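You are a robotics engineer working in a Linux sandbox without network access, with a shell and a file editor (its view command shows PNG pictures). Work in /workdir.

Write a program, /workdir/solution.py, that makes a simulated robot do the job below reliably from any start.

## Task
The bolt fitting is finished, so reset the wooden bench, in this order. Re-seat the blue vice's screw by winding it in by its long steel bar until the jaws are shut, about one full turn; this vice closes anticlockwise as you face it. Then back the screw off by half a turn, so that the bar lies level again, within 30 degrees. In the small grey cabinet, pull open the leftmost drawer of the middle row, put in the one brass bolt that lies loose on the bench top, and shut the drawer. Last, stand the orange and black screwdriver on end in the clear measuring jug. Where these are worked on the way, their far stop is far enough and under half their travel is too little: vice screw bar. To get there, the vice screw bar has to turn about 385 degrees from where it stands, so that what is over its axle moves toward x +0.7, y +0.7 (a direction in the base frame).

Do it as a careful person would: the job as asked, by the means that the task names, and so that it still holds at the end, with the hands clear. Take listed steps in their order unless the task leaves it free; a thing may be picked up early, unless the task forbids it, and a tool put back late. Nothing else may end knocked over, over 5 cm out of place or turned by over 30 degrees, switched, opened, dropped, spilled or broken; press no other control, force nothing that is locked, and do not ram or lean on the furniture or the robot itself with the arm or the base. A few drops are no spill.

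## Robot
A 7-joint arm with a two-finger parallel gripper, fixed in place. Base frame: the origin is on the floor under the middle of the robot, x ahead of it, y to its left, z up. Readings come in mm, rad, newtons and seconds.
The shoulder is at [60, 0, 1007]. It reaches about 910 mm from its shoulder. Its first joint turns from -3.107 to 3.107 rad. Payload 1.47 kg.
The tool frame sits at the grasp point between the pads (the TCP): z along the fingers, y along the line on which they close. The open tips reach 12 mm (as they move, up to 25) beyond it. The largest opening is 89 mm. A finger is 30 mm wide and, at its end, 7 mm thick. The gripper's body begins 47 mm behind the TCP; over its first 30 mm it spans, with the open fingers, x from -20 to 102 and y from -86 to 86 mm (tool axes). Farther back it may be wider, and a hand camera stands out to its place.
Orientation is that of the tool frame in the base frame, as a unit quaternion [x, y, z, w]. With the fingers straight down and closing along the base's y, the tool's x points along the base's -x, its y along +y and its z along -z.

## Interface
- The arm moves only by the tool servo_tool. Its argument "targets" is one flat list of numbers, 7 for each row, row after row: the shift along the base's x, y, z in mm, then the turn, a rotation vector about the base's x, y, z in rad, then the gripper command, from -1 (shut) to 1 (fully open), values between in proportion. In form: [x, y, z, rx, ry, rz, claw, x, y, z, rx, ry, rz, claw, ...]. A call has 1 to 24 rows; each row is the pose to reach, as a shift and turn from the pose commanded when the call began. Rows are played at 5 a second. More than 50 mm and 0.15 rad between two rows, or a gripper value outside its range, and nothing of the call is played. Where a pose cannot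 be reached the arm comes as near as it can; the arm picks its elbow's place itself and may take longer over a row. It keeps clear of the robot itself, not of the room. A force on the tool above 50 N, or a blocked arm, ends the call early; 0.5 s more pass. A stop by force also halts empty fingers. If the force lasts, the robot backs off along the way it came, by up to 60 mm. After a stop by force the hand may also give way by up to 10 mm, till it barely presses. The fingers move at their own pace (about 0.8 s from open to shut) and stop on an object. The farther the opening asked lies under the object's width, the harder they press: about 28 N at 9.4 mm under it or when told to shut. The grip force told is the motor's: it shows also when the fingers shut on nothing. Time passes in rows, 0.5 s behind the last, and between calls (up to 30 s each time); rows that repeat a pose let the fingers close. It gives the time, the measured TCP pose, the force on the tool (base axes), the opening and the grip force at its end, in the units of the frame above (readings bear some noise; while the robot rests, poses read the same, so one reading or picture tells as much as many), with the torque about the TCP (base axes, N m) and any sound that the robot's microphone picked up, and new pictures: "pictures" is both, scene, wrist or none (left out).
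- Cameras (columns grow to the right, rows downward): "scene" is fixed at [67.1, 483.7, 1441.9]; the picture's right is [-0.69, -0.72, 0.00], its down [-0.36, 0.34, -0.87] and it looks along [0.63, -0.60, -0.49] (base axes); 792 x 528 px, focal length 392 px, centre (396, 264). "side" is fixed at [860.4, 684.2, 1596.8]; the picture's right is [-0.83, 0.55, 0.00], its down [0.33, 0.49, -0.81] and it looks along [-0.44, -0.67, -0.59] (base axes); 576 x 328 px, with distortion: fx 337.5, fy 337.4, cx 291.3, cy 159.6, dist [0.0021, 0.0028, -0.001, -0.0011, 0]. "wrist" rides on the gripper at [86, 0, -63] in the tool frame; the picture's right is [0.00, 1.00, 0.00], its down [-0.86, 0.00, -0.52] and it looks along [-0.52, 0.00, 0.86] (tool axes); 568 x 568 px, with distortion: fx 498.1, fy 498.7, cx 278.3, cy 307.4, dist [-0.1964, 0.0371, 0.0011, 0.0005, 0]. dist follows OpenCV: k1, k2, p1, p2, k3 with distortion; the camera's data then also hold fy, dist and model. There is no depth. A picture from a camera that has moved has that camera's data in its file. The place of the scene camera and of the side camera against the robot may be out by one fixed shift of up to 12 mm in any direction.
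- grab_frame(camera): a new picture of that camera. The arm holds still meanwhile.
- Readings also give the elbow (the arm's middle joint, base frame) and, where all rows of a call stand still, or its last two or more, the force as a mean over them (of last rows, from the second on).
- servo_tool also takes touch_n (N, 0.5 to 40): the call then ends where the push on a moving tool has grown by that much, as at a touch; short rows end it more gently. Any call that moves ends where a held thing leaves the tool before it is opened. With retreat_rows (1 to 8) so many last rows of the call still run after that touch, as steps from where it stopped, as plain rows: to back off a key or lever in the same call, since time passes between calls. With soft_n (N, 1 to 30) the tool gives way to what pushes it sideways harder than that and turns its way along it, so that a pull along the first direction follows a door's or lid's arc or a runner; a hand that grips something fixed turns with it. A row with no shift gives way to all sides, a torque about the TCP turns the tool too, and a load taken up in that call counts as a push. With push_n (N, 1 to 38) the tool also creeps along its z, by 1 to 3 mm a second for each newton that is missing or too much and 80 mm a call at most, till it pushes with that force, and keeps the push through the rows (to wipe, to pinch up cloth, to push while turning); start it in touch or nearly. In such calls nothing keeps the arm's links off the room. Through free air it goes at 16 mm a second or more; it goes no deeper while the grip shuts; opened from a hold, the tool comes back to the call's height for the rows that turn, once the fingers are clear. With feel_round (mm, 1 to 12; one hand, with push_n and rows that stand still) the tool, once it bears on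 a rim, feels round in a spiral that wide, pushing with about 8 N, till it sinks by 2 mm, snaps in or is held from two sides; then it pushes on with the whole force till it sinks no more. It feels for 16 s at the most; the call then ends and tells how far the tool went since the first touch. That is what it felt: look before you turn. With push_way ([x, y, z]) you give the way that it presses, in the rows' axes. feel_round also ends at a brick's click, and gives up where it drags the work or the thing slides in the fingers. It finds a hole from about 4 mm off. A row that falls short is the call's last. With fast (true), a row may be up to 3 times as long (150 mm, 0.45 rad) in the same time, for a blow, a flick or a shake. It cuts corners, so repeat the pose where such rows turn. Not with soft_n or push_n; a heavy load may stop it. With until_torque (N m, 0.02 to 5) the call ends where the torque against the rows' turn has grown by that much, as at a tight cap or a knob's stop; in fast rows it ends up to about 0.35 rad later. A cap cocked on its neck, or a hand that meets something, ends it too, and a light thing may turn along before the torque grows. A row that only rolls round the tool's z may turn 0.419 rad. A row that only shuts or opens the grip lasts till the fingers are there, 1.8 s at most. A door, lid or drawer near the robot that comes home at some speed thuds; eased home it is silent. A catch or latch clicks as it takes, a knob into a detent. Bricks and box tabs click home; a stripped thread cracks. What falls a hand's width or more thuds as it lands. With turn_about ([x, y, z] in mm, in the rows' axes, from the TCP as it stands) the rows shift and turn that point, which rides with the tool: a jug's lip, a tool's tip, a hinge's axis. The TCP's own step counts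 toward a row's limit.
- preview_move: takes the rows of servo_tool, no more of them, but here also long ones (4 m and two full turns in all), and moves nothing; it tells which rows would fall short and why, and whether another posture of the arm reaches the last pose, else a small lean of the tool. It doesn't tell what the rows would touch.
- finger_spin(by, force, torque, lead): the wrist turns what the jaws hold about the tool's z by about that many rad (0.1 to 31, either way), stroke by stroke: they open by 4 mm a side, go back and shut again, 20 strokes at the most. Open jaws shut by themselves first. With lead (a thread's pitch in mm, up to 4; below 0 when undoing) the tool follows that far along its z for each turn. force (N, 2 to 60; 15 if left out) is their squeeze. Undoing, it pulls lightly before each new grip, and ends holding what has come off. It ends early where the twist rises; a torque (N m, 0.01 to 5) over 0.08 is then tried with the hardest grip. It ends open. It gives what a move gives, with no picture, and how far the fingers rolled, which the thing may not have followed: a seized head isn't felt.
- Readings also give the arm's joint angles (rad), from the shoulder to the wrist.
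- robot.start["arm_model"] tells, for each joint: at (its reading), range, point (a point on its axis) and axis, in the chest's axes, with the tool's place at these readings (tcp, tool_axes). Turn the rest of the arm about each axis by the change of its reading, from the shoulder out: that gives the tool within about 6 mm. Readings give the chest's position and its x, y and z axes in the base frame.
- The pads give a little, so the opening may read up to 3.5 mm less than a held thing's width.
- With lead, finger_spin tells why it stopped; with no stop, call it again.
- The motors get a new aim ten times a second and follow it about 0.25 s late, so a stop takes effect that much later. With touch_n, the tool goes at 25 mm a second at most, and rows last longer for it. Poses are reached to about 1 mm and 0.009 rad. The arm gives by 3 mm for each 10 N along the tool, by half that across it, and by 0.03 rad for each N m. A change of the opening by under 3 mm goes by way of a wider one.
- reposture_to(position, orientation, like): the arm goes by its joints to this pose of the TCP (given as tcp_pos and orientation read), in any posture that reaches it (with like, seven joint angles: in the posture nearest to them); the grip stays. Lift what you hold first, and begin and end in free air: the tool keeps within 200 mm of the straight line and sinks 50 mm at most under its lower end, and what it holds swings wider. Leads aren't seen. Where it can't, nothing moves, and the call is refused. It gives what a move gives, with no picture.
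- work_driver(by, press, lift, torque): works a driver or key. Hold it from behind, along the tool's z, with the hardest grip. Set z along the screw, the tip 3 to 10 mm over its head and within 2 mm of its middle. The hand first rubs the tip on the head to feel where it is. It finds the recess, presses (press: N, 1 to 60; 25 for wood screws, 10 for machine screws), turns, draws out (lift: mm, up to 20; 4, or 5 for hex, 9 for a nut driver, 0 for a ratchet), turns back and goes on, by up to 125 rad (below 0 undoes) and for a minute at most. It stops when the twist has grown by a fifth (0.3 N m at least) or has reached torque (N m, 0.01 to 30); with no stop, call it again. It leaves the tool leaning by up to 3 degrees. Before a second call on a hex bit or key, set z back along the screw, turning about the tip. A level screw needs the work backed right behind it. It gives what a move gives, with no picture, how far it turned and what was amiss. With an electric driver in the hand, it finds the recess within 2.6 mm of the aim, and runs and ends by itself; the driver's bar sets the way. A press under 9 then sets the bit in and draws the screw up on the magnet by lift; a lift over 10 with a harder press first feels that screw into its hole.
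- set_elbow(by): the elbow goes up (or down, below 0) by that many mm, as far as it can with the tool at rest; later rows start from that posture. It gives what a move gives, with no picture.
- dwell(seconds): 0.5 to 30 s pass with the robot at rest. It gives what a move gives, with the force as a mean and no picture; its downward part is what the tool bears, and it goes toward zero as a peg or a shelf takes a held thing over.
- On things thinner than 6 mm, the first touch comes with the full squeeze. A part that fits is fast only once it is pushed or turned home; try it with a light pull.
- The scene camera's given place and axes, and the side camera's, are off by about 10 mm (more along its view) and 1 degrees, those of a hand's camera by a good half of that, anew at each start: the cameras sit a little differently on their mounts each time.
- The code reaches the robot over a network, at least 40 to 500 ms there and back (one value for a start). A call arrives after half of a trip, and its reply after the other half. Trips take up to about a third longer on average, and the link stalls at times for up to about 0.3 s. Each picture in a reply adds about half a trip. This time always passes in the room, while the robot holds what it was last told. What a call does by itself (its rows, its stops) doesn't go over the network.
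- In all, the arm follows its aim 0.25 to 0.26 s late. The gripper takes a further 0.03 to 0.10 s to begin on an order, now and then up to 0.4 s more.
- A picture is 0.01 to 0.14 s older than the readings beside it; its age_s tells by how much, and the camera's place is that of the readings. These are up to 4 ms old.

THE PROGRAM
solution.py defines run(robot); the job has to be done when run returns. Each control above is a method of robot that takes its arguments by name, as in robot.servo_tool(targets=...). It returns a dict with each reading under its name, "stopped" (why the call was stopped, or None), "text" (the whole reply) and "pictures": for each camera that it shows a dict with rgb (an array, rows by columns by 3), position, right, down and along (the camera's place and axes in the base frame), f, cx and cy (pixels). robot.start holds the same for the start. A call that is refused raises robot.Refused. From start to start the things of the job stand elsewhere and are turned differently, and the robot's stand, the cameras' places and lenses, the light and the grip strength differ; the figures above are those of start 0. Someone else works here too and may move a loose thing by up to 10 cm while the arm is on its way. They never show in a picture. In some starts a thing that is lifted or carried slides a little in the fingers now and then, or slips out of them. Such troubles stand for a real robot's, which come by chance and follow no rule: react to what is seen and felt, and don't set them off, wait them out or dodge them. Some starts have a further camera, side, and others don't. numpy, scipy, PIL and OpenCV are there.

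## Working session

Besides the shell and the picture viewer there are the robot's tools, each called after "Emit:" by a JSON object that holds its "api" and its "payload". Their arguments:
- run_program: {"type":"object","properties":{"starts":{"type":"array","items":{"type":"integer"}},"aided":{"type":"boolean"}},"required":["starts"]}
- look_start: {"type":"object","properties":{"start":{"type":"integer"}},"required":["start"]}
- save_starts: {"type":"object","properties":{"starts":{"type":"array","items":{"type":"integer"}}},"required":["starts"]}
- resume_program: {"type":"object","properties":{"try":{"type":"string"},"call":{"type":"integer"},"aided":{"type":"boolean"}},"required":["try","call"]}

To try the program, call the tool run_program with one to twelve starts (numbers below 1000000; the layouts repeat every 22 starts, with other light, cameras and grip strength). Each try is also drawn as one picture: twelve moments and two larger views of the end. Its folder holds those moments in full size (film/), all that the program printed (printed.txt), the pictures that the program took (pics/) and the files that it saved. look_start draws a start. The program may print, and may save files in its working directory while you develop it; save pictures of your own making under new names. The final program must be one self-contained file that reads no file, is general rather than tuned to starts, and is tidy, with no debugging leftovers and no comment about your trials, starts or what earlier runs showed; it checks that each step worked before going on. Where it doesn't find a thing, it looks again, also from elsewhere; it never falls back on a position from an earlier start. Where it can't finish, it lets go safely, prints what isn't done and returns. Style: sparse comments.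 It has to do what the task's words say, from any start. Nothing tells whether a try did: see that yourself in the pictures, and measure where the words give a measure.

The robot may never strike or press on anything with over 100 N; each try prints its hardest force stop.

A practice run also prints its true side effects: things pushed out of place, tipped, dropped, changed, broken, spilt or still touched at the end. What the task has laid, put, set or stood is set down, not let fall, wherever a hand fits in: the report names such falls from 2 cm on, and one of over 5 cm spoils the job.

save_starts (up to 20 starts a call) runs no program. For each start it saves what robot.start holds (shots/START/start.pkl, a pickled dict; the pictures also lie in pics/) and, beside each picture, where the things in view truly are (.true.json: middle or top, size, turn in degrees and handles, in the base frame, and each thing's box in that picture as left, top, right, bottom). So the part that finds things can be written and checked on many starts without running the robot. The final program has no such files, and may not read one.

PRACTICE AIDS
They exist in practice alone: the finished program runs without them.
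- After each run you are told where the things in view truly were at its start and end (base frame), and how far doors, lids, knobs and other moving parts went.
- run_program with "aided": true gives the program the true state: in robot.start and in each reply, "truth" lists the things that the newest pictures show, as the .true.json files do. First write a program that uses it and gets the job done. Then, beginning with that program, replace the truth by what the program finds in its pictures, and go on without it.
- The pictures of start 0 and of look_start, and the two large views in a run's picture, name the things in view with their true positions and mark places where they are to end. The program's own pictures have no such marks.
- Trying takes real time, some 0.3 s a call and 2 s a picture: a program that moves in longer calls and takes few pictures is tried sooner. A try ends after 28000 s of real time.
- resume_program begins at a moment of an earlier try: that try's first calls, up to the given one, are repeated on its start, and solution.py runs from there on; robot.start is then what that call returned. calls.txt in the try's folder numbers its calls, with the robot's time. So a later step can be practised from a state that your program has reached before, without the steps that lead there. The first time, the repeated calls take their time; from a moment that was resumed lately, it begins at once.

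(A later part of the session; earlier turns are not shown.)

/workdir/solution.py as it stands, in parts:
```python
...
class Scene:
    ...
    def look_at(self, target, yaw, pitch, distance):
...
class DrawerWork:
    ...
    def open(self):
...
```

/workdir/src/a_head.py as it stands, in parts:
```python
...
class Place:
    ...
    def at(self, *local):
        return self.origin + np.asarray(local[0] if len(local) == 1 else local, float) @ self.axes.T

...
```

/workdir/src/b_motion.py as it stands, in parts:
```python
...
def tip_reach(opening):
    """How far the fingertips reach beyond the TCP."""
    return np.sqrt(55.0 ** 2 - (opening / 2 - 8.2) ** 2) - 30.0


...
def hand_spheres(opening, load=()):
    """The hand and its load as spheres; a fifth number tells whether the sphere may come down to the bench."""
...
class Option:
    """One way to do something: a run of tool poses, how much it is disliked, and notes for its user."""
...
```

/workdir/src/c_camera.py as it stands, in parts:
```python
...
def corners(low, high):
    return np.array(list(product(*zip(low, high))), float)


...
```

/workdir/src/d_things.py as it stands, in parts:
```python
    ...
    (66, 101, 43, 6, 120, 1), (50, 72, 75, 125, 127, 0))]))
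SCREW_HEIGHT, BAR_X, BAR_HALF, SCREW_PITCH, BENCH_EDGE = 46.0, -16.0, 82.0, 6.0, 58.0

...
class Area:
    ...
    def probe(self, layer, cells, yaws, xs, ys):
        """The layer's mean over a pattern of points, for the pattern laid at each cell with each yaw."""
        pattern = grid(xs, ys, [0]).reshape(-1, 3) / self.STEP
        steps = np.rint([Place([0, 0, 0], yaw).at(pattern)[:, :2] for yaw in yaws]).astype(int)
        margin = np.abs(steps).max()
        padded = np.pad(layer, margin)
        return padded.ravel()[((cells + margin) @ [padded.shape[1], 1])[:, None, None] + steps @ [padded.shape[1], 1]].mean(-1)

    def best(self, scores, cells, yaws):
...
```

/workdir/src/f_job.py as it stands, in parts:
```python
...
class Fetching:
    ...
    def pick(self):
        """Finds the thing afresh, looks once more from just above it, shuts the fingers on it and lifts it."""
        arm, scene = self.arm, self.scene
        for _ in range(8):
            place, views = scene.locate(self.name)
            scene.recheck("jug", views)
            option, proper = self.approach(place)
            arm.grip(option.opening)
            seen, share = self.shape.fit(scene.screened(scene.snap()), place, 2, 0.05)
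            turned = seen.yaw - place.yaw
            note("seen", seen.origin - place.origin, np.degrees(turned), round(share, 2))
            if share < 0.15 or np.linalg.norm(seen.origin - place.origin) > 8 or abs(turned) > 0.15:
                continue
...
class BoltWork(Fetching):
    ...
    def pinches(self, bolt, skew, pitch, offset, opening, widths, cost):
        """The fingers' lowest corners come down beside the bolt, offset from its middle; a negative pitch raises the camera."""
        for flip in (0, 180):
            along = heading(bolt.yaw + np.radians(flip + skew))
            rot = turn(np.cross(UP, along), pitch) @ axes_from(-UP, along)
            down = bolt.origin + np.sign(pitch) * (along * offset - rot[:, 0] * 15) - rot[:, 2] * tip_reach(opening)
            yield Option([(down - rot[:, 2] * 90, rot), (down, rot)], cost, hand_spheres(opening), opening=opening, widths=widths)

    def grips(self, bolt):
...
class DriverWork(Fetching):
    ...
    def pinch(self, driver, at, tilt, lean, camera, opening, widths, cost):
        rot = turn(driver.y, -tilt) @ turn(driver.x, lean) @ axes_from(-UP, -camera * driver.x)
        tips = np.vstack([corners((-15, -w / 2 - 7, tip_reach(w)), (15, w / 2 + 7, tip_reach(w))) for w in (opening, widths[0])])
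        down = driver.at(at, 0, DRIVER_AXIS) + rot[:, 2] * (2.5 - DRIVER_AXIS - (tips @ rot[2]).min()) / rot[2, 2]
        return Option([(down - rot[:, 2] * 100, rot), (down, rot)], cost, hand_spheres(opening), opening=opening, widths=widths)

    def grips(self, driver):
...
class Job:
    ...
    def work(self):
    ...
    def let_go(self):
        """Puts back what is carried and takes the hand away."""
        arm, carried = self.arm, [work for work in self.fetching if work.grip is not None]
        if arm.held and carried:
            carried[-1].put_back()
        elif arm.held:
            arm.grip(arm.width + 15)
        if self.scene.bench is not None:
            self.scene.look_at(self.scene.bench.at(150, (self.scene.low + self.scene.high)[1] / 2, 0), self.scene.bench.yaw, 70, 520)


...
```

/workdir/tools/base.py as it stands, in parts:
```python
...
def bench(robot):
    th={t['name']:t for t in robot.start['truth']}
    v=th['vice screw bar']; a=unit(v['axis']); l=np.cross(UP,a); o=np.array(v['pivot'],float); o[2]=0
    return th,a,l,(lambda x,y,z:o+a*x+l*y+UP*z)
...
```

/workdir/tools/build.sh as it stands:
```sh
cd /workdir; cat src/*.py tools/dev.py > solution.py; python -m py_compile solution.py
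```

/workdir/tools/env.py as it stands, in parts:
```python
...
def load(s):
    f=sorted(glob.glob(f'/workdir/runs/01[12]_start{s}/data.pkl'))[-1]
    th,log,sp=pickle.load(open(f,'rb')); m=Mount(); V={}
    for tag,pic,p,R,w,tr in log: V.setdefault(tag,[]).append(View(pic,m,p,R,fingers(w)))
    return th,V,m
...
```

```bash
cd /workdir && cut -c1-120 runs/034_start95/notes.txt | grep -v " pic " | tail -22; sh tools/build.sh
```

```text
235/210 jug [ 802.5 -132.6  840.5] 314.7 4 1
235/210 find jug [ 802.5 -132.6  840.5] 314.7 [np.float64(1.78)]
239/214 reach a place to look from cost 0.0 0.3 gap 83.9 [-0.5 -0.2 -0.   2.   1.1  0.7 -1.1]
239/215 jug [ 802.4 -132.8  840.5] 312.8 2 2
239/215 find jug [ 802.1 -133.1  840.5] 312.7 [np.float64(1.52)]
245/222 reach a place to look from cost 0.0 1.0 gap 100.0 [ 0.3 -0.6 -0.3  2.3  2.5 -0.7 -2.5]
245/224 find screwdriver [ 525.4 -190.1  840.5] 158.3 (np.float32(1.48), np.float64(0.81))
245/224 jug [ 802.5 -132.9  840.5] 312.9 3 3
245/224 find jug [ 802.9 -132.7  840.5] 31.0 [np.float64(1.82)]
258/235 reach the screwdriver cost 0.0 1.4 gap 13.7 [-0.4  0.7 -0.   1.  -0.   1.6 -0. ]
259/238 seen [-3.1  1.6  0. ] 0.3 0.6
267/244 held 33.6 [ 0.   0.6 -0.2]
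269/248 reach the jug no clear way to the jug
276/258 reach the jug cost 1.7 2.5 gap 13.6 [-0.2 -0.   0.   1.8 -0.   0.7  0. ]
276/260 jug [ 802.5 -132.7  840.5] 314.8 3 4
276/260 find jug [ 802.4 -132.4  840.5] 316.5 [np.float64(1.58)]
289/280 floor -3.6 [1.1 0.1 0.1] stopped in row 8: the force on the tool changed by as much a
289/282 within 0.8
304/295 reach a place to look from cost 0.0 0.4 gap 102.0 [ 0.4 -0.1 -0.   2.2  1.4 -0.8 -1.3]
312/303 reach a place to look from cost 0.0 0.7 gap 102.0 [-0.9  0.1  0.1  2.4 -1.  -1.3  0.7]
312/305 stands [-57.8  -4.8 191.7]
312/305 end (array([613.3, 222.1, 840.5]), -0.7838312796791943) (array([ 551.7, -452.3,  840.5]), -0.7826256733734375)
```

View /workdir/runs/034_start95/film.png

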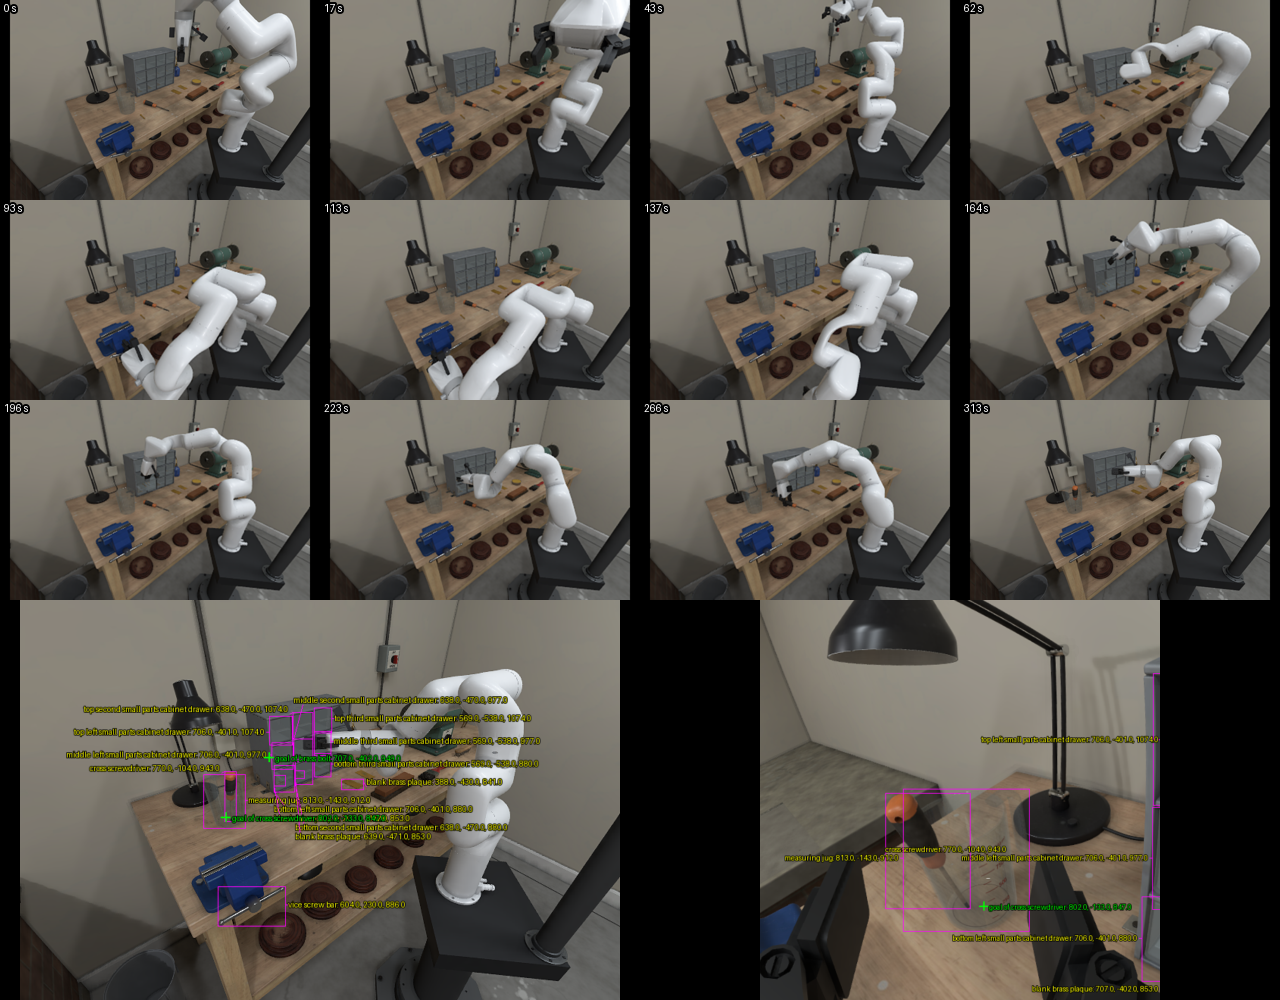

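```bash
cd /workdir && cat > tools/final.py <<'E'
import glob, re, ast
src = ''.join(open(f).read() for f in sorted(glob.glob('/workdir/src/*.py')))
keep = [l for l in src.splitlines(True) if not re.match(r'\s*(note\(|\w+\.debug = )', l)]
out = ''.join(keep); ast.parse(out)
open('/workdir/solution.py', 'w').write(out)
E
python3 tools/final.py && wc solution.py && grep -nE "note|debug|print|open\(|pickle|truth|#" solution.py; python3 -m pyflakes solution.py 2>&1 | head; awk 'length>130' solution.py | wc -l; python3 - <<'E'
import pickle,numpy as np
for i in range(0,40):
    s=pickle.load(open(f'/workdir/shots/{i}/start.pkl','rb')); print(i,np.round(s['pictures']['scene']['position']),np.round(s['chest position']),end='; ')
E
```

```text
 1656  9733 81865 solution.py
84:# ---------------------------------------------------------------- room model
149:# ---------------------------------------------------------------- the robot's shape and kinematics
252:# ---------------------------------------------------------------- moving
255:    """One way to do something: a run of tool poses, how much it is disliked, and notes for its user."""
257:    def __init__(self, poses, cost, hand, **notes):
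259:        self.__dict__.update(notes)
463:# ---------------------------------------------------------------- pictures
663:# ---------------------------------------------------------------- finding things
954:# ---------------------------------------------------------------- looking
1023:        self.note("jug", self.screened(views), self.low, self.high)
1030:            self.note(name, self.overview, self.low, self.high)
1092:    def note(self, name, views, low, high):
1121:        return self.note(name, self.screened(views), middle - reach, middle + reach)
1148:            if k >= 2 and self.note(name, views, self.low, self.high):
1152:# ---------------------------------------------------------------- the vice
1239:# ---------------------------------------------------------------- the drawer
1267:    def note_out(self, out):
1273:    def open(self):
1277:            self.note_out(0.0)
1284:                self.note_out((arm.pos - start) @ outward)
1296:            self.note_out(short)
1302:# ---------------------------------------------------------------- loose things
1617:# ---------------------------------------------------------------- the job
1652:        print("Done: the bench is reset.")
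1654:        print("Stopped: %s. Not done: %s." % (error, "; ".join(Job.STEPS[job.done:])))
python3.13: No module named pyflakes
1
0 [  67.  484. 1442.] [   0.    0. 1007.]; 1 [  74. -494. 1605.] [   0.   -0. 1007.]; 2 [  74.  494. 1604.] [  -0.   -0. 1007.]; 3 [  63.  634. 1598.] [   0.   -0. 1007.]; 4 [ 234.  485. 1438.] [  -0.    0. 1007.]; 5 [ 240.  641. 1439.] [   0.   -0. 1007.]; 6 [  72. -494. 1601.] [   0.    0. 1007.]; 7 [  72.  492. 1442.] [   0.    0. 1007.]; 8 [  62.  481. 1441.] [  -0.   -0. 1007.]; 9 [ 218.  626. 1444.] [   0.    0. 1007.]; 10 [ 219.  629. 1439.] [   0.    0. 1007.]; 11 [ 233.  484. 1598.] [   0.    0. 1007.]; 12 [ 222.  628. 1440.] [  -0.   -0. 1007.]; 13 [  71.  489. 1442.] [   0.   -0. 1007.]; 14 [  54.  481. 1596.] [   0.    0. 1007.]; 15 [  56.  629. 1600.] [   0.    0. 1007.]; 16 [ 406.  481. 1437.] [   0.   -0. 1007.]; 17 [ 398.  627. 1602.] [   0.   -0. 1007.]; 18 [ 411.  481. 1439.] [   0.   -0. 1007.]; 19 [  71.  637. 1445.] [   0.    0. 1007.]; 20 [ 390.  644. 1591.] [  -0.   -0. 1007.]; 21 [  62.  631. 1441.] [  -0.   -0. 1007.]; 22 [  67.  484. 1442.] [  -0.   -0. 1007.]; 23 [ 223.  479. 1439.] [  -0.   -0. 1007.]; 24 [  73.  490. 1445.] [  -0.   -0. 1007.]; 25 [  67.  641. 1436.] [   0.    0. 1007.]; 26 [  71.  497. 1598.] [  -0.   -0. 1007.]; 27 [  73.  492. 1443.] [  -0.   -0. 1007.]; 28 [  62.  487. 1594.] [  -0.    0. 1007.]; 29 [  63.  481. 1441.] [  -0.    0. 1007.]; 30 [  66. -484. 1440.] [   0.   -0. 1007.]; 31 [ 232.  482. 1440.] [  -0.    0. 1007.]; 32 [ 404.  480. 1437.] [   0.    0. 1007.]; 33 [  66.  484. 1441.] [   0.   -0. 1007.]; 34 [  66.  634. 1600.] [  -0.   -0. 1007.]; 35 [  56.  479. 1440.] [  -0.   -0. 1007.]; 36 [  60.  629. 1442.] [  -0.   -0. 1007.]; 37 [  59.  627. 1444.] [  -0.   -0. 1007.]; 38 [  68.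  484. 1442.] [  -0.   -0. 1007.]; 39 [ 392.  626. 1445.] [  -0.    0. 1007.]; 
```

```bash
cd /workdir && python3 - <<'E'
import ast,re,collections
s=open('solution.py').read(); t=ast.parse(s)
words=collections.Counter(re.findall(r'[A-Za-z_]\w*',s))
for n in ast.walk(t):
    if isinstance(n,(ast.FunctionDef,ast.ClassDef)) and words[n.name]<2: print('unused def',n.name)
    if isinstance(n,ast.Name) and isinstance(n.ctx,ast.Store) and words[n.id]<2: print('unused name',n.id,n.lineno)
    if isinstance(n,ast.Attribute) and isinstance(n.ctx,ast.Store) and words[n.attr]<2: print('unused attr',n.attr,n.lineno)
    if isinstance(n,ast.alias) and words[n.asname or n.name]<2: print('unused import',n.name)
    if isinstance(n,ast.FunctionDef):
        st={m.id for m in ast.walk(n) if isinstance(m,ast.Name) and isinstance(m.ctx,ast.Store)}|{a.arg for a in n.args.args}
        ld={m.id for m in ast.walk(n) if isinstance(m,ast.Name) and isinstance(m.ctx,ast.Load)}
        if st-ld-{'_','self'}: print(n.name,'unused local',st-ld-{'_','self'})
for i,l in enumerate(s.splitlines(),1):
    if len(l)>125: print(i,len(l),l.strip()[:70])
E
```

```text
__init__ unused local {'side'}
descend unused local {'option'}
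unused name BAR_HALF 772
838 127 return padded.ravel()[((cells + margin) @ [padded.shape[1], 1])[:, Non
1407 128 """The fingers' lowest corners come down beside the bolt, offset from 
1412 130 yield Option([(down - rot[:, 2] * 90, rot), (down, rot)], cost, hand_s
1496 129 tips = np.vstack([corners((-15, -w / 2 - 7, tip_reach(w)), (15, w / 2 
1498 128 return Option([(down - rot[:, 2] * 100, rot), (down, rot)], cost, hand
1645 133 self.scene.look_at(self.scene.bench.at(150, (self.scene.low + self.sce
```

```bash
cd /workdir && grep -n "side" src/a_head.py src/b_motion.py src/c_camera.py | head -20; python3 - <<'E'
def rep(p,a,b):
    s=open(p).read(); assert s.count(a)==1,(p,a); open(p,'w').write(s.replace(a,b))
rep('src/d_things.py','SCREW_HEIGHT, BAR_X, BAR_HALF, SCREW_PITCH, BENCH_EDGE = 46.0, -16.0, 82.0, 6.0, 58.0','SCREW_HEIGHT, BAR_X, SCREW_PITCH, BENCH_EDGE = 46.0, -16.0, 6.0, 58.0')
rep('src/d_things.py','''        return padded.ravel()[((cells + margin) @ [padded.shape[1], 1])[:, None, None] + steps @ [padded.shape[1], 1]].mean(-1)
''','''        strides = [padded.shape[1], 1]
        return padded.ravel()[((cells + margin) @ strides)[:, None, None] + steps @ strides].mean(-1)
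''')
rep('src/f_job.py','''"""The fingers' lowest corners come down beside the bolt, offset from its middle; a negative pitch raises the camera."""''','''"""The fingers' lowest corners come down offset from the bolt's middle; a negative pitch raises the camera."""''')
rep('src/f_job.py','''            yield Option([(down - rot[:, 2] * 90, rot), (down, rot)], cost, hand_spheres(opening), opening=opening, widths=widths)
''','''            poses = [(down - rot[:, 2] * 90, rot), (down, rot)]
            yield Option(poses, cost, hand_spheres(opening), opening=opening, widths=widths)
''')
rep('src/f_job.py','''        tips = np.vstack([corners((-15, -w / 2 - 7, tip_reach(w)), (15, w / 2 + 7, tip_reach(w))) for w in (opening, widths[0])])
''','''        tips = np.array([(x, side * (w / 2 + 7), tip_reach(w))
                         for x, side, w in product((-15, 15), (-1, 1), (opening, widths[0]))])
''')
rep('src/f_job.py','''        return Option([(down - rot[:, 2] * 100, rot), (down, rot)], cost, hand_spheres(opening), opening=opening, widths=widths)
''','''        poses = [(down - rot[:, 2] * 100, rot), (down, rot)]
        return Option(poses, cost, hand_spheres(opening), opening=opening, widths=widths)
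''')
rep('src/f_job.py','''        arm, carried = self.arm, [work for work in self.fetching if work.grip is not None]
''','''        arm, scene = self.arm, self.scene
        carried = [work for work in self.fetching if work.grip is not None]
''')
rep('src/f_job.py','''        if self.scene.bench is not None:
            self.scene.look_at(self.scene.bench.at(150, (self.scene.low + self.scene.high)[1] / 2, 0), self.scene.bench.yaw, 70, 520)
''','''        if scene.bench is not None:
            scene.look_at(scene.bench.at(150, (scene.low + scene.high)[1] / 2, 0), scene.bench.yaw, 70, 520)
''')
E
python3 tools/final.py; sed -n 1310,1400p solution.py
```

```text
src/b_motion.py:28:        self.start, self.side = np.array([low_radius, 0.0]), np.array([high_radius - low_radius, height])
src/b_motion.py:33:        share = np.clip(flat @ self.side / (self.side @ self.side), 0, 1)
src/b_motion.py:34:        off = flat - share[..., None] * self.side
src/b_motion.py:38:        return np.where(off[..., 0] < 0, np.maximum(flat[..., 1] - self.side[1], -wall), wall)
src/b_motion.py:87:    return [np.array(rows) * [1, side, 1, 1] for side in (-1, 1)]
src/b_motion.py:376:    """The tool pose that aims the hand camera; roll 0 has the camera on the side away from the robot."""
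src/c_camera.py:93:        sides = [], []
src/c_camera.py:100:            for side, view, keys, index in zip(sides, (a, b), (ka, kb), zip(*pairs)):
src/c_camera.py:101:                side += [(*view.given_eye, *view.given_axes.ravel(), *view.sights(p), *view.rgb[int(p[1]), int(p[0])])
src/c_camera.py:103:        if len(sides[0]) < 20:
src/c_camera.py:105:        self.sides, self.mount = np.array(sides), views[0].mount
src/c_camera.py:109:        axes = self.sides[..., 3:12].reshape(2, -1, 3, 3)
src/c_camera.py:110:        sights = self.sides[..., 12:15] @ Rotation.from_rotvec(seat[3:6] / 500).as_matrix().T
src/c_camera.py:111:        return self.sides[..., :3] + axes @ seat[:3], np.einsum("snij,snj->sni", axes, sights)
src/c_camera.py:125:        colour = np.log(self.sides[0, :, 15:] + 4)
        self.arm, self.scene = arm, scene
        self.grip = self.taken_from = None

    def tool_at(self, place):
        return place.at(self.grip[0]), place.axes @ self.grip[1]

    def approach(self, place):
        """Goes over the thing; tells whether for a proper grip or only for a hold."""
        self.arm.grip(self.opening)
        with suppress(Blocked):
            return self.arm.reach(self.grips(place), "the " + self.name, margin=7, without=(self.name,)), True
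        return self.arm.reach(self.holds(place), "the " + self.name, margin=3, without=(self.name,), clutter=12), False

    def pick(self):
        """Finds the thing afresh, looks once more from just above it, shuts the fingers on it and lifts it."""
        arm, scene = self.arm, self.scene
        for _ in range(8):
            place, views = scene.locate(self.name)
            scene.recheck("jug", views)
            option, proper = self.approach(place)
            arm.grip(option.opening)
            seen, share = self.shape.fit(scene.screened(scene.snap()), place, 2, 0.05)
            turned = seen.yaw - place.yaw
            if share < 0.15 or np.linalg.norm(seen.origin - place.origin) > 8 or abs(turned) > 0.15:
                continue
            swing = turn(UP, np.degrees(turned))
            above, down = ((seen.origin + swing @ (p - place.origin), swing @ r) for p, r in option.poses)
            arm.line(*above)
            if self.descend(option, *down) and arm.seize(*option.widths, option.widths[0] if option.widths[0] > 40 else 0):
                self.grip, self.taken_from = (seen.local(arm.pos), seen.axes.T @ arm.rot), seen
                arm.room.things.pop(self.name, None)
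                with suppress(Slipped):
                    if proper:
                        arm.carry(seen.at(self.spine[:, :3]), self.spine[:, 3])
                        arm.shift(UP * 8)
                        arm.line((above[0] + down[0]) / 2)
                        return
                    self.slide_clear(seen)
            self.let_go(option.opening)
        raise Trouble("the %s can't be gripped" % self.name)

    def let_go(self, opening):
        arm = self.arm
        arm.load = ()
        arm.grip(opening)
        arm.shift(-arm.rot[:, 2] * 80)

    def slides(self, place):
        arm, scene = self.arm, self.scene
        for lead, way, far, yaw in product((0, 70), CIRCLE[::2], (60, 110, 170), (0, 45, -45)):
            first = Place(place.at(lead, 0, 0), place.yaw)
            end = Place(first.origin + way * far, place.yaw + np.radians(yaw))
            under = np.array([p.at(self.spine[:, :3] * [1, 1, 0]) for p in (first, end)])
            grip = next(self.grips(end))
            room = hand_clearance(arm.room, *grip.poses[1], grip.hand[grip.hand[:, 4] == 0])
            if scene.bench.local(under[1])[:, 0].min() > 40 and room > 12:
                swept = np.linspace(*under, 6)[2:, :, None] + CIRCLE[::4] * 20
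                cost = (lead + far + abs(yaw)) / 100 + max(40 - room, 0) / 15
                cost += 8 * (1 - seen_mean(scene.overview, on_wood, swept, otherwise=0.7).mean())
                yield Option([self.tool_at(p) for p in (place, first, end)], cost, arm.hand, place=end)

    def slide_clear(self, place):
        arm, centres = self.arm, place.at(self.spine[:, :3])
        free = np.min([thing.distance(centres) for thing in arm.room.things.values()], axis=0)
        arm.carry(centres, np.minimum(self.spine[:, 3], free - 4))
        for option in arm.choose(self.slides(place), margin=0.5, seeds=(), clutter=12)[:1]:
            for pos, rot in option.poses:
                if not arm.line(pos + UP, rot, step=12, swing=0.06, touch_n=6):
                    break
            self.scene.remember(self.name, Place(option.place.origin + arm.pos - option.poses[-1][0], option.place.yaw))
            return
        raise Trouble("the %s is hemmed in" % self.name)

    def put_back(self):
        arm = self.arm
        pos, rot = self.tool_at(self.taken_from)
        if np.linalg.norm(arm.pos - pos) > 5:
            poses = [(pos - rot[:, 2] * 60, rot), (pos + UP * 8, rot)]
            arm.reach([Option(poses, 0, hand_spheres(arm.width))], "where the %s lay" % self.name, margin=0)
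            if arm.line(*poses[1], touch_n=4):
                arm.line(pos - UP * 3, step=3, touch_n=3)
        self.let_go(arm.width + 15)

    def lost(self):
        """After a slip, the thing is first looked for under the hand."""
        spot = np.clip(self.scene.bench.local(self.arm.tip)[:2], self.scene.low + 50, self.scene.high - 50)
        self.scene.loose[self.name] = Place(self.scene.bench.at(*spot, 0), 0)


class BoltWork(Fetching):
    name, shape, opening = "bolt", BOLT, 30.0
```

Emit:
{"api": "run_program", "payload": {"starts": [220,222,223,224,225,227,229,231,232,235]}}

```text
start 220: the simulator could not run this start; take another

start 222: the program did not end by itself; ended at 77 s after 50 calls; force stops 0; side effects: none; picture: runs/035_start222/film.png
truly, at the start (base frame, mm): vice screw bar middle [602.0, 303.0, 886.0], turned to 385.0 degrees (shut 0.0, open 200.0); middle left small parts cabinet drawer middle [706.0, -330.0, 977.0], slid to 0.0 (shut 0.0, open 125.0); brass bolt middle [597.0, -3.0, 844.0], turned -45.0 degrees; cross screwdriver middle [535.0, -177.0, 855.0], turned 42.0 degrees; measuring jug middle [725.0, -74.0, 912.0], turned -45.0 degrees; top second small parts cabinet drawer middle [638.0, -399.0, 1074.0], slid to 0.0 (shut 0.0, open 125.0); top left small parts cabinet drawer middle [706.0, -330.0, 1074.0], slid to 0.0 (shut 0.0, open 125.0); top third small parts cabinet drawer middle [569.0, -468.0, 1074.0], slid to 0.0 (shut 0.0, open 125.0)
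truly, at the end (base frame, mm): vice screw bar middle [602.0, 303.0, 886.0], turned to 385.0 degrees (shut 0.0, open 200.0); middle left small parts cabinet drawer middle [706.0, -330.0, 977.0], slid to 0.0 (shut 0.0, open 125.0); brass bolt middle [597.0, -3.0, 844.0], turned -45.0 degrees; cross screwdriver middle [535.0, -177.0, 855.0], turned 42.0 degrees; measuring jug middle [725.0, -74.0, 912.0], turned -45.0 degrees; vice jaw middle [655.0, 250.0, 910.0], slid to 6.4 (shut 0.0, open 80.0)
truly, parts that move: vice screw bar turns from 0 (shut) to 200 (open) degrees: 385 at the start, 385 to 385 on the way, 385 at the end; middle left small parts cabinet drawer slides from 0 (shut) to 125 (open) mm: 0 at the start, 0 to 0 on the way, 0 at the end; top second small parts cabinet drawer slides from 0 (shut) to 125 (open) mm: 0 at the start, 0 to 0 on the way, 0 at the end; top left small parts cabinet drawer slides from 0 (shut) to 125 (open) mm: 0 at the start, 0 to 0 on the way, 0 at the end; top third small parts cabinet drawer slides from 0 (shut) to 125 (open) mm: 0 at the start, 0 to 0 on the way, 0 at the end; top right small parts cabinet drawer slides from 0 (shut) to 125 (open) mm: 0 at the start, 0 to 0 on the way, 0 at the end; middle third small parts cabinet drawer slides from 0 (shut) to 125 (open) mm: 0 at the start, 0 to 0 on the way, 0 at the end; middle second small parts cabinet drawer slides from 0 (shut) to 125 (open) mm: 0 at the start, 0 to 0 on the way, 0 at the end

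start 223: the program ran to its end; ended at 433 s after 197 calls; force stops 0; side effects: none; picture: runs/035_start223/film.png
truly, at the start (base frame, mm): vice screw bar middle [637.0, 268.0, 886.0], turned to 385.0 degrees (shut 0.0, open 200.0); middle left small parts cabinet drawer middle [742.0, -366.0, 977.0], slid to 0.0 (shut 0.0, open 125.0); brass bolt middle [632.0, -38.0, 844.0], turned -45.0 degrees; middle left small parts cabinet drawer inside top [743.0, -367.0, 949.0], turned -135.0 degrees; cross screwdriver middle [501.0, -196.0, 855.0], turned -32.0 degrees; measuring jug middle [760.0, -109.0, 912.0], turned -45.0 degrees; top third small parts cabinet drawer middle [605.0, -503.0, 1074.0], slid to 0.0 (shut 0.0, open 125.0); top second small parts cabinet drawer middle [673.0, -434.0, 1074.0], slid to 0.0 (shut 0.0, open 125.0); top right small parts cabinet drawer middle [536.0, -572.0, 1074.0], slid to 0.0 (shut 0.0, open 125.0); top left small parts cabinet drawer middle [742.0, -366.0, 1074.0], slid to 0.0 (shut 0.0, open 125.0); orange oilstone middle [253.0, -366.0, 859.0], turned -41.0 degrees; blank brass plaque middle [423.0, -394.0, 841.0], turned -37.0 degrees; middle third small parts cabinet drawer middle [605.0, -503.0, 977.0], slid to 0.0 (shut 0.0, open 125.0); middle second small parts cabinet drawer middle [673.0, -434.0, 977.0], slid to 0.0 (shut 0.0, open 125.0); brass bolt middle [610.0, -492.0, 953.0], turned -47.0 degrees; brass bolt middle [590.0, -511.0, 953.0], turned -47.0 degrees
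truly, at the end (base frame, mm): vice screw bar middle [640.0, 266.0, 886.0], turned to 183.4 degrees (shut 0.0, open 200.0); middle left small parts cabinet drawer middle [657.0, -281.0, 977.0], slid to 120.4 (shut 0.0, open 125.0); brass bolt middle [660.0, -248.0, 844.0], turned -78.0 degrees; middle left small parts cabinet drawer inside top [657.0, -282.0, 949.0], turned -135.0 degrees; cross screwdriver middle [501.0, -196.0, 855.0], turned -32.0 degrees; measuring jug middle [760.0, -109.0, 912.0], turned -45.0 degrees; brass bolt middle [662.0, -269.0, 953.0], turned -47.0 degrees; brass bolt middle [642.0, -289.0, 953.0], turned -47.0 degrees
truly, parts that move: vice screw bar turns from 0 (shut) to 200 (open) degrees: 385 at the start, -0 to 385 on the way, 183.4 at the end; middle left small parts cabinet drawer slides from 0 (shut) to 125 (open) mm: 0 at the start, 0 to 120.4 on the way, 120.4 at the end; top third small parts cabinet drawer slides from 0 (shut) to 125 (open) mm: 0 at the start, 0 to 0 on the way, 0 at the end; top second small parts cabinet drawer slides from 0 (shut) to 125 (open) mm: 0 at the start, 0 to 0 on the way, 0 at the end; top right small parts cabinet drawer slides from 0 (shut) to 125 (open) mm: 0 at the start, 0 to 0 on the way, 0 at the end; top left small parts cabinet drawer slides from 0 (shut) to 125 (open) mm: 0 at the start, 0 to 0 on the way, 0 at the end; middle third small parts cabinet drawer slides from 0 (shut) to 125 (open) mm: 0 at the start, 0 to 0 on the way, 0 at the end; middle second small parts cabinet drawer slides from 0 (shut) to 125 (open) mm: 0 at the start, 0 to 0 on the way, 0 at the end
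Stopped: no clear way to the bolt. Not done: putting the bolt in; shutting the drawer; standing the screwdriver in the jug.

start 224: the program ran to its end; ended at 522 s after 180 calls; force stops 0; side effects: none; picture: runs/035_start224/film.png
truly, at the start (base frame, mm): vice screw bar middle [673.0, 303.0, 886.0], turned to 385.0 degrees (shut 0.0, open 200.0); middle left small parts cabinet drawer middle [777.0, -330.0, 977.0], slid to 0.0 (shut 0.0, open 125.0); brass bolt middle [668.0, -3.0, 844.0], turned -45.0 degrees; middle left small parts cabinet drawer inside top [778.0, -331.0, 949.0], turned -135.0 degrees; cross screwdriver middle [661.0, -148.0, 855.0], turned -75.0 degrees; measuring jug middle [795.0, -74.0, 912.0], turned -45.0 degrees
truly, at the end (base frame, mm): vice screw bar middle [675.0, 301.0, 886.0], turned to 182.1 degrees (shut 0.0, open 200.0); middle left small parts cabinet drawer middle [777.0, -330.0, 977.0], slid to -0.0 (shut 0.0, open 125.0); brass bolt middle [756.0, -310.0, 953.0], turned -47.0 degrees; middle left small parts cabinet drawer inside top [778.0, -331.0, 949.0], turned -135.0 degrees; cross screwdriver middle [752.0, -34.0, 943.0], turned -41.0 degrees; measuring jug middle [795.0, -74.0, 912.0], turned -45.0 degrees; top second small parts cabinet drawer middle [708.0, -399.0, 1074.0], slid to 0.0 (shut 0.0, open 125.0); top left small parts cabinet drawer middle [777.0, -330.0, 1074.0], slid to 0.0 (shut 0.0, open 125.0); middle second small parts cabinet drawer middle [708.0, -399.0, 977.0], slid to 0.0 (shut 0.0, open 125.0); blank brass plaque middle [458.0, -359.0, 841.0], turned -37.0 degrees; top third small parts cabinet drawer middle [640.0, -468.0, 1074.0], slid to 0.0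 (shut 0.0, open 125.0); brass bolt middle [782.0, -319.0, 953.0], turned -47.0 degrees; middle third small parts cabinet drawer middle [640.0, -468.0, 977.0], slid to 0.0 (shut 0.0, open 125.0); orange oilstone middle [289.0, -331.0, 859.0], turned -41.0 degrees; bottom second small parts cabinet drawer middle [708.0, -399.0, 880.0], slid to 0.0 (shut 0.0, open 125.0); bottom left small parts cabinet drawer middle [777.0, -330.0, 880.0], slid to 0.0 (shut 0.0, open 125.0)
truly, parts that move: vice screw bar turns from 0 (shut) to 200 (open) degrees: 385 at the start, -0 to 385 on the way, 182.1 at the end; middle left small parts cabinet drawer slides from 0 (shut) to 125 (open) mm: 0 at the start, 0 to 121.7 on the way, -0 at the end; top third small parts cabinet drawer slides from 0 (shut) to 125 (open) mm: 0 at the start, 0 to 0 on the way, 0 at the end; top second small parts cabinet drawer slides from 0 (shut) to 125 (open) mm: 0 at the start, 0 to 0 on the way, 0 at the end; top right small parts cabinet drawer slides from 0 (shut) to 125 (open) mm: 0 at the start, 0 to 0 on the way, 0 at the end; top left small parts cabinet drawer slides from 0 (shut) to 125 (open) mm: 0 at the start, 0 to 0 on the way, 0 at the end; calico polishing mop turns from 0 (shut) to 360 (open) degrees: 0 at the start, 0 to 0 on the way, 0 at the end; polisher switch turns from 0 (shut) to 90 (open) degrees: 0 at the start, 0 to 0 on the way, 0 at the end
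Done: the bench is reset.

start 225: the program ran to its end; ended at 404 s after 165 calls; force stops 0; side effects: none; picture: runs/035_start225/film.png
truly, at the start (base frame, mm): vice screw bar middle [602.0, 303.0, 886.0], turned to 385.0 degrees (shut 0.0, open 200.0); middle left small parts cabinet drawer middle [706.0, -331.0, 977.0], slid to 0.0 (shut 0.0, open 125.0); brass bolt middle [597.0, -3.0, 844.0], turned -45.0 degrees; middle left small parts cabinet drawer inside top [707.0, -332.0, 949.0], turned -135.0 degrees; cross screwdriver middle [483.0, -40.0, 855.0], turned 96.0 degrees; measuring jug middle [725.0, -74.0, 912.0], turned -45.0 degrees
truly, at the end (base frame, mm): vice screw bar middle [604.0, 301.0, 886.0], turned to 180.8 degrees (shut 0.0, open 200.0); middle left small parts cabinet drawer middle [620.0, -245.0, 977.0], slid to 121.7 (shut 0.0, open 125.0); brass bolt middle [559.0, -208.0, 844.0], turned 83.0 degrees; middle left small parts cabinet drawer inside top [621.0, -246.0, 949.0], turned -135.0 degrees; cross screwdriver middle [483.0, -41.0, 855.0], turned 92.0 degrees; measuring jug middle [725.0, -74.0, 912.0], turned -45.0 degrees; brass bolt middle [625.0, -233.0, 953.0], turned -47.0 degrees; brass bolt middle [606.0, -253.0, 953.0], turned -47.0 degrees
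truly, parts that move: vice screw bar turns from 0 (shut) to 200 (open) degrees: 385 at the start, -0 to 385 on the way, 180.8 at the end; middle left small parts cabinet drawer slides from 0 (shut) to 125 (open) mm: 0 at the start, 0 to 121.7 on the way, 121.7 at the end; top second small parts cabinet drawer slides from 0 (shut) to 125 (open) mm: 0 at the start, 0 to 0 on the way, 0 at the end; top third small parts cabinet drawer slides from 0 (shut) to 125 (open) mm: 0 at the start, 0 to 0 on the way, 0 at the end; top left small parts cabinet drawer slides from 0 (shut) to 125 (open) mm: 0 at the start, 0 to 0 on the way, 0 at the end; top right small parts cabinet drawer slides from 0 (shut) to 125 (open) mm: 0 at the start, 0 to 0 on the way, 0 at the end; calico polishing mop turns from 0 (shut) to 360 (open) degrees: 0 at the start, 0 to 0 on the way, 0 at the end; middle right small parts cabinet drawer slides from 0 (shut) to 125 (open) mm: 0 at the start, 0 to 0 on the way, 0 at the end
Stopped: no clear way to the bolt. Not done: putting the bolt in; shutting the drawer; standing the screwdriver in the jug.

start 227: the simulator could not run this start; take another

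start 229: the program ran to its end; ended at 470 s after 221 calls; force stops 0; side effects: none; picture: runs/035_start229/film.png
truly, at the start (base frame, mm): vice screw bar middle [637.0, 268.0, 886.0], turned to 385.0 degrees (shut 0.0, open 200.0); middle left small parts cabinet drawer middle [742.0, -366.0, 977.0], slid to 0.0 (shut 0.0, open 125.0); brass bolt middle [632.0, -38.0, 844.0], turned -45.0 degrees; cross screwdriver middle [557.0, -333.0, 855.0], turned -137.0 degrees; measuring jug middle [760.0, -109.0, 912.0], turned -45.0 degrees
truly, at the end (base frame, mm): vice screw bar middle [640.0, 266.0, 886.0], turned to 183.2 degrees (shut 0.0, open 200.0); middle left small parts cabinet drawer middle [742.0, -366.0, 977.0], slid to -0.0 (shut 0.0, open 125.0); brass bolt middle [723.0, -344.0, 953.0], turned 136.0 degrees; cross screwdriver middle [717.0, -70.0, 943.0], turned -38.0 degrees; measuring jug middle [760.0, -109.0, 912.0], turned -45.0 degrees; top left small parts cabinet drawer middle [742.0, -366.0, 1074.0], slid to 0.0 (shut 0.0, open 125.0); top second small parts cabinet drawer middle [673.0, -434.0, 1074.0], slid to 0.0 (shut 0.0, open 125.0); blank brass plaque middle [423.0, -394.0, 841.0], turned -37.0 degrees; middle second small parts cabinet drawer middle [673.0, -434.0, 977.0], slid to 0.0 (shut 0.0, open 125.0); top third small parts cabinet drawer middle [605.0, -503.0, 1074.0], slid to 0.0 (shut 0.0, open 125.0); brass bolt middle [747.0, -354.0, 953.0], turned -47.0 degrees; middle third small parts cabinet drawer middle [605.0, -503.0, 977.0], slid to 0.0 (shut 0.0, open 125.0); orange oilstone middle [253.0, -366.0, 859.0], turned -41.0 degrees; bottom left small parts cabinet drawer middle [742.0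, -366.0, 880.0], slid to 0.0 (shut 0.0, open 125.0); bottom second small parts cabinet drawer middle [673.0, -434.0, 880.0], slid to 0.0 (shut 0.0, open 125.0); top right small parts cabinet drawer middle [536.0, -572.0, 1074.0], slid to 0.0 (shut 0.0, open 125.0)
truly, parts that move: vice screw bar turns from 0 (shut) to 200 (open) degrees: 385 at the start, -0 to 385 on the way, 183.2 at the end; middle left small parts cabinet drawer slides from 0 (shut) to 125 (open) mm: 0 at the start, 0 to 121.7 on the way, -0 at the end; top second small parts cabinet drawer slides from 0 (shut) to 125 (open) mm: 0 at the start, 0 to 0 on the way, 0 at the end; top third small parts cabinet drawer slides from 0 (shut) to 125 (open) mm: 0 at the start, 0 to 0 on the way, 0 at the end; top left small parts cabinet drawer slides from 0 (shut) to 125 (open) mm: 0 at the start, 0 to 0 on the way, 0 at the end; top right small parts cabinet drawer slides from 0 (shut) to 125 (open) mm: 0 at the start, 0 to 0 on the way, 0 at the end; calico polishing mop turns from 0 (shut) to 360 (open) degrees: 0 at the start, 0 to 0 on the way, 0 at the end; polisher switch turns from 0 (shut) to 90 (open) degrees: 0 at the start, 0 to 0 on the way, 0 at the end
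Done: the bench is reset.

start 231: the simulator could not run this start; take another

start 232: the simulator could not run this start; take another

start 235: the simulator could not run this start; take another
```

```bash
cd /workdir && ls runs/035_start222 runs/035_start220 2>&1 | head -30; cat runs/035_start222/printed.txt; tail -5 runs/035_start222/calls.txt; free -m; nproc; cat /sys/fs/cgroup/memory.max /sys/fs/cgroup/memory.events 2>/dev/null; df -h /workdir /tmp | cat; du -sh runs; for r in 223 225; do echo; echo == $r; awk '{printf "%s:%s:%s ", $1,$2,substr($4,1,4)}' runs/035_start$r/calls.txt | cut -d' ' -f95-; done
```

```text
runs/035_start220:
pics
printed.txt
solution.py

runs/035_start222:
calls.txt
film
film.png
pics
printed.txt
solution.py
46 72.0 s reposture_to
47 72.2 s grab_frame
48 74.6 s reposture_to
49 76.7 s reposture_to
50 76.8 s grab_frame
               total        used        free      shared  buff/cache   available
Mem:            3987         325        3699          13         172        3661
Swap:              0           0           0
2
Filesystem      Size  Used Avail Use% Mounted on
/dev/vda        252G  2.7G   79G   4% /
/dev/vda        252G  2.7G   79G   4% /
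1.2G	runs

== 223
95:242.7:repo 96:244.3:repo 97:244.8:grab 98:247.5:repo 99:249.2:repo 100:249.8:grab 101:252.3:serv 102:254.5:repo 103:256.7:repo 104:258.6:repo 105:260.6:repo 106:262.1:serv 107:262.5:grab 108:264.0:serv 109:268.3:serv 110:270.8:serv 111:271.9:serv 112:273.3:serv 113:274.9:serv 114:276.5:serv 115:279.1:repo 116:281.2:repo 117:283.4:repo 118:284.2:grab 119:287.0:repo 120:288.8:repo 121:290.7:repo 122:292.5:repo 123:293.4:grab 124:296.0:serv 125:298.8:repo 126:300.8:repo 127:302.5:repo 128:304.1:repo 129:305.9:repo 130:308.3:repo 131:310.6:serv 132:311.1:grab 133:312.5:serv 134:316.8:serv 135:319.2:serv 136:320.5:serv 137:322.1:serv 138:326.1:serv 139:327.6:serv 140:332.0:repo 141:334.7:repo 142:337.1:repo 143:339.1:repo 144:341.1:repo 145:343.6:repo 146:348.6:dwel 147:350.6:serv 148:352.8:repo 149:355.1:repo 150:357.0:repo 151:359.0:repo 152:359.4:grab 153:361.6:repo 154:363.4:repo 155:365.0:repo 156:365.4:grab 157:367.8:repo 158:369.5:repo 159:371.3:repo 160:372.9:repo 161:375.0:repo 162:375.4:grab 163:377.6:repo 164:379.2:repo 165:381.0:repo 166:382.8:repo 167:383.3:grab 168:385.5:repo 169:387.3:repo 170:388.9:repo 171:390.6:repo 172:392.3:repo 173:392.8:grab 174:395.6:repo 175:397.1:repo 176:397.5:grab 177:400.4:repo 178:402.0:repo 179:402.4:grab 180:404.9:repo 181:406.9:repo 182:408.8:repo 183:409.2:grab 184:411.8:repo 185:413.5:repo 186:415.2:repo 187:417.2:repo 188:417.7:grab 189:420.1:repo 190:422.1:repo 191:422.5:grab 192:424.8:serv 193:427.7:repo 194:429.3:repo 195:431.1:repo 196:432.6:repo 197:433.1:grab 

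== 225
95:267.4:repo 96:267.8:grab 97:271.4:serv 98:273.6:repo 99:275.9:repo 100:277.8:repo 101:280.0:repo 102:281.4:serv 103:281.8:grab 104:283.3:serv 105:287.4:serv 106:289.7:serv 107:290.9:serv 108:292.6:serv 109:293.8:serv 110:295.1:serv 111:296.6:serv 112:298.2:serv 113:300.8:repo 114:303.5:repo 115:306.1:repo 116:306.5:grab 117:309.5:serv 118:312.1:repo 119:314.0:repo 120:315.3:serv 121:315.8:grab 122:317.5:serv 123:321.6:serv 124:324.1:serv 125:325.2:serv 126:326.7:serv 127:328.1:serv 128:330.1:serv 129:332.4:repo 130:334.1:repo 131:336.1:repo 132:338.0:repo 133:340.1:repo 134:342.4:serv 135:345.0:repo 136:346.9:repo 137:348.8:repo 138:349.2:grab 139:352.1:repo 140:353.4:repo 141:353.9:grab 142:357.8:serv 143:360.8:repo 144:362.8:repo 145:364.8:repo 146:366.7:repo 147:368.3:serv 148:368.7:grab 149:370.1:serv 150:374.2:serv 151:375.8:serv 152:377.0:serv 153:378.5:serv 154:382.9:serv 155:384.7:serv 156:389.7:repo 157:391.5:repo 158:393.2:repo 159:394.8:repo 160:395.2:grab 161:397.7:serv 162:399.7:repo 163:401.1:repo 164:402.6:repo 165:403.5:grab 
```

View /workdir/runs/035_start223/film.png

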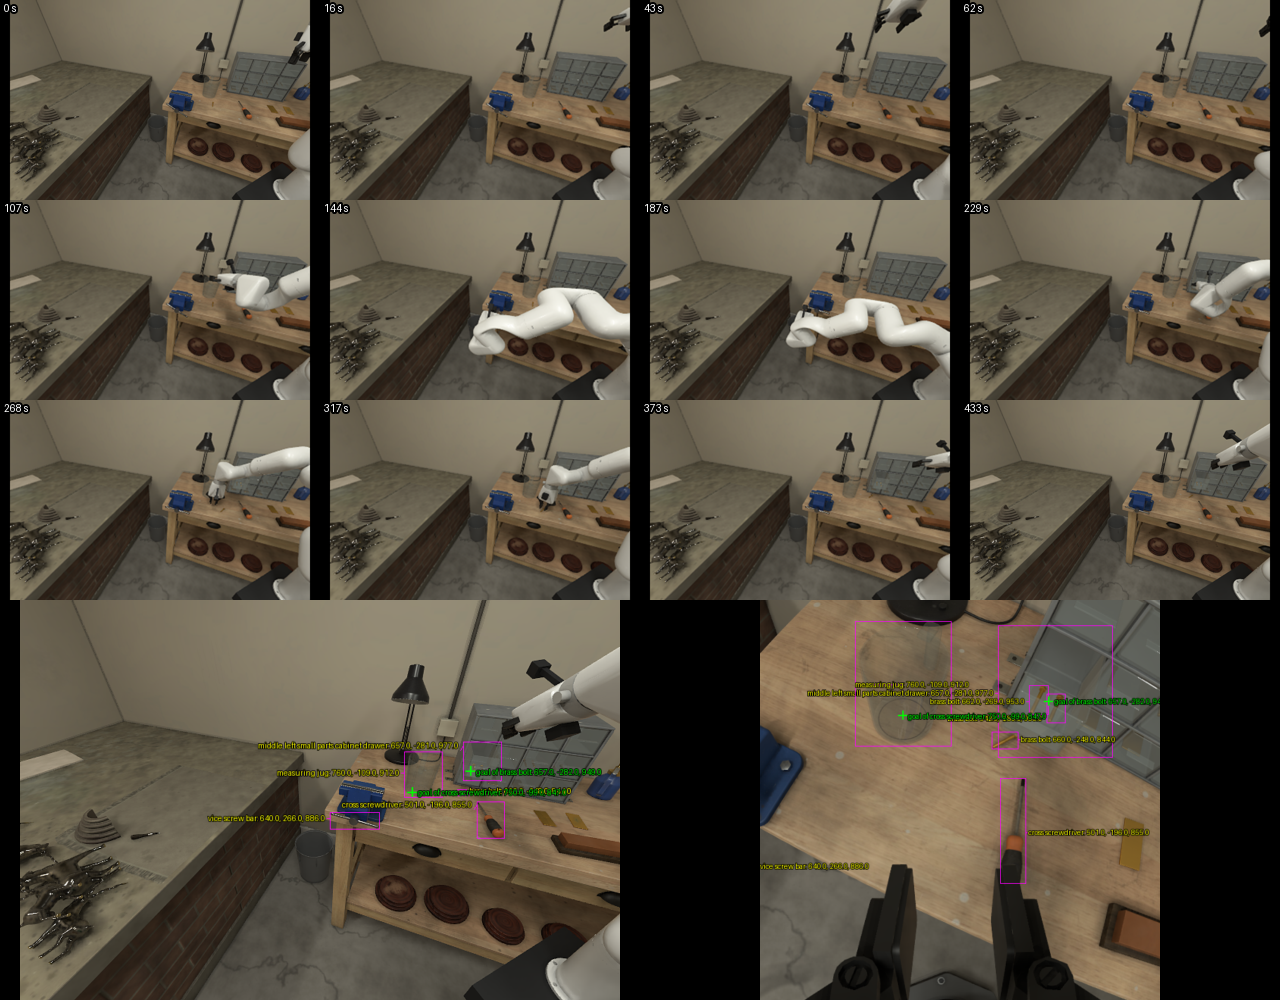

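```bash
cd /workdir && ls runs/035_start225/pics | grep png | tr '\n' ' '; ls runs/035_start223/pics | grep png | tr '\n' ' '; cat tools/mont.py
```

```text
000_scene.png 000_side.png 000_wrist.png 006_wrist.png 009_wrist.png 012_wrist.png 014_wrist.png 017_wrist.png 020_wrist.png 029_wrist.png 037_wrist.png 042_wrist.png 047_wrist.png 051_wrist.png 057_wrist.png 064_wrist.png 068_wrist.png 072_wrist.png 092_wrist.png 099_wrist.png 118_wrist.png 120_wrist.png 128_wrist.png 143_wrist.png 148_wrist.png 167_wrist.png 170_wrist.png 178_wrist.png 191_wrist.png 196_wrist.png 000_scene.png 000_side.png 000_wrist.png 006_wrist.png 010_wrist.png 015_wrist.png 017_wrist.png 019_wrist.png 022_wrist.png 026_wrist.png 031_wrist.png 036_wrist.png 041_wrist.png 044_wrist.png 051_wrist.png 061_wrist.png 070_wrist.png 074_wrist.png 094_wrist.png 101_wrist.png 120_wrist.png 123_wrist.png 131_wrist.png 144_wrist.png 149_wrist.png 159_wrist.png 182_wrist.png 186_wrist.png 193_wrist.png 198_wrist.png 204_wrist.png 208_wrist.png 211_wrist.png 215_wrist.png 221_wrist.png 224_wrist.png 230_wrist.png import sys, cv2, numpy as np
def mont(files, out, cols, scale=1.0):
    ims=[cv2.imread(f) if isinstance(f,str) else f for f in files]
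    ims=[cv2.resize(i,None,fx=scale,fy=scale,interpolation=cv2.INTER_AREA if scale<1 else cv2.INTER_CUBIC) for i in ims]
    h=max(i.shape[0] for i in ims); w=max(i.shape[1] for i in ims)
    rows=(len(ims)+cols-1)//cols
    M=np.zeros((rows*h,cols*w,3),np.uint8)
    for k,i in enumerate(ims):
        r,c=divmod(k,cols); M[r*h:r*h+i.shape[0],c*w:c*w+i.shape[1]]=i
    cv2.imwrite(out,M)
if __name__=='__main__':
    mont(sys.argv[4:],sys.argv[1],int(sys.argv[2]),float(sys.argv[3]))
```

```bash
cd /workdir && P=runs/035_start225/pics; Q=runs/035_start223/pics; python3 tools/mont.py view/a.png 4 0.62 $P/128_wrist.png $P/143_wrist.png $P/148_wrist.png $P/170_wrist.png $P/178_wrist.png $Q/131_wrist.png $Q/144_wrist.png $Q/159_wrist.png; head -c 600 $P/128_wrist.json; cp solution.py /tmp/final_035.py; cat > solution.py <<'E'
def run(robot):
    s=robot.start; print({k:s[k] for k in ('tcp_pos','orientation','width','gripper_force','ft_force')})
    r=robot.grab_frame(camera='wrist')
E
```

```text
{"position": [536.8, 56.5, 1020.2], "right": [0.6982, 0.7159, 0.0027], "down": [0.6123, -0.5991, 0.5159], "along": [0.3708, -0.3586, -0.8567], "f": 498.1, "cx": 278.3, "cy": 307.4, "fy": 498.7, "dist": [-0.1964, 0.0371, 0.0011, 0.0005, 0], "model": "radial", "age_s": 0.015}
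```

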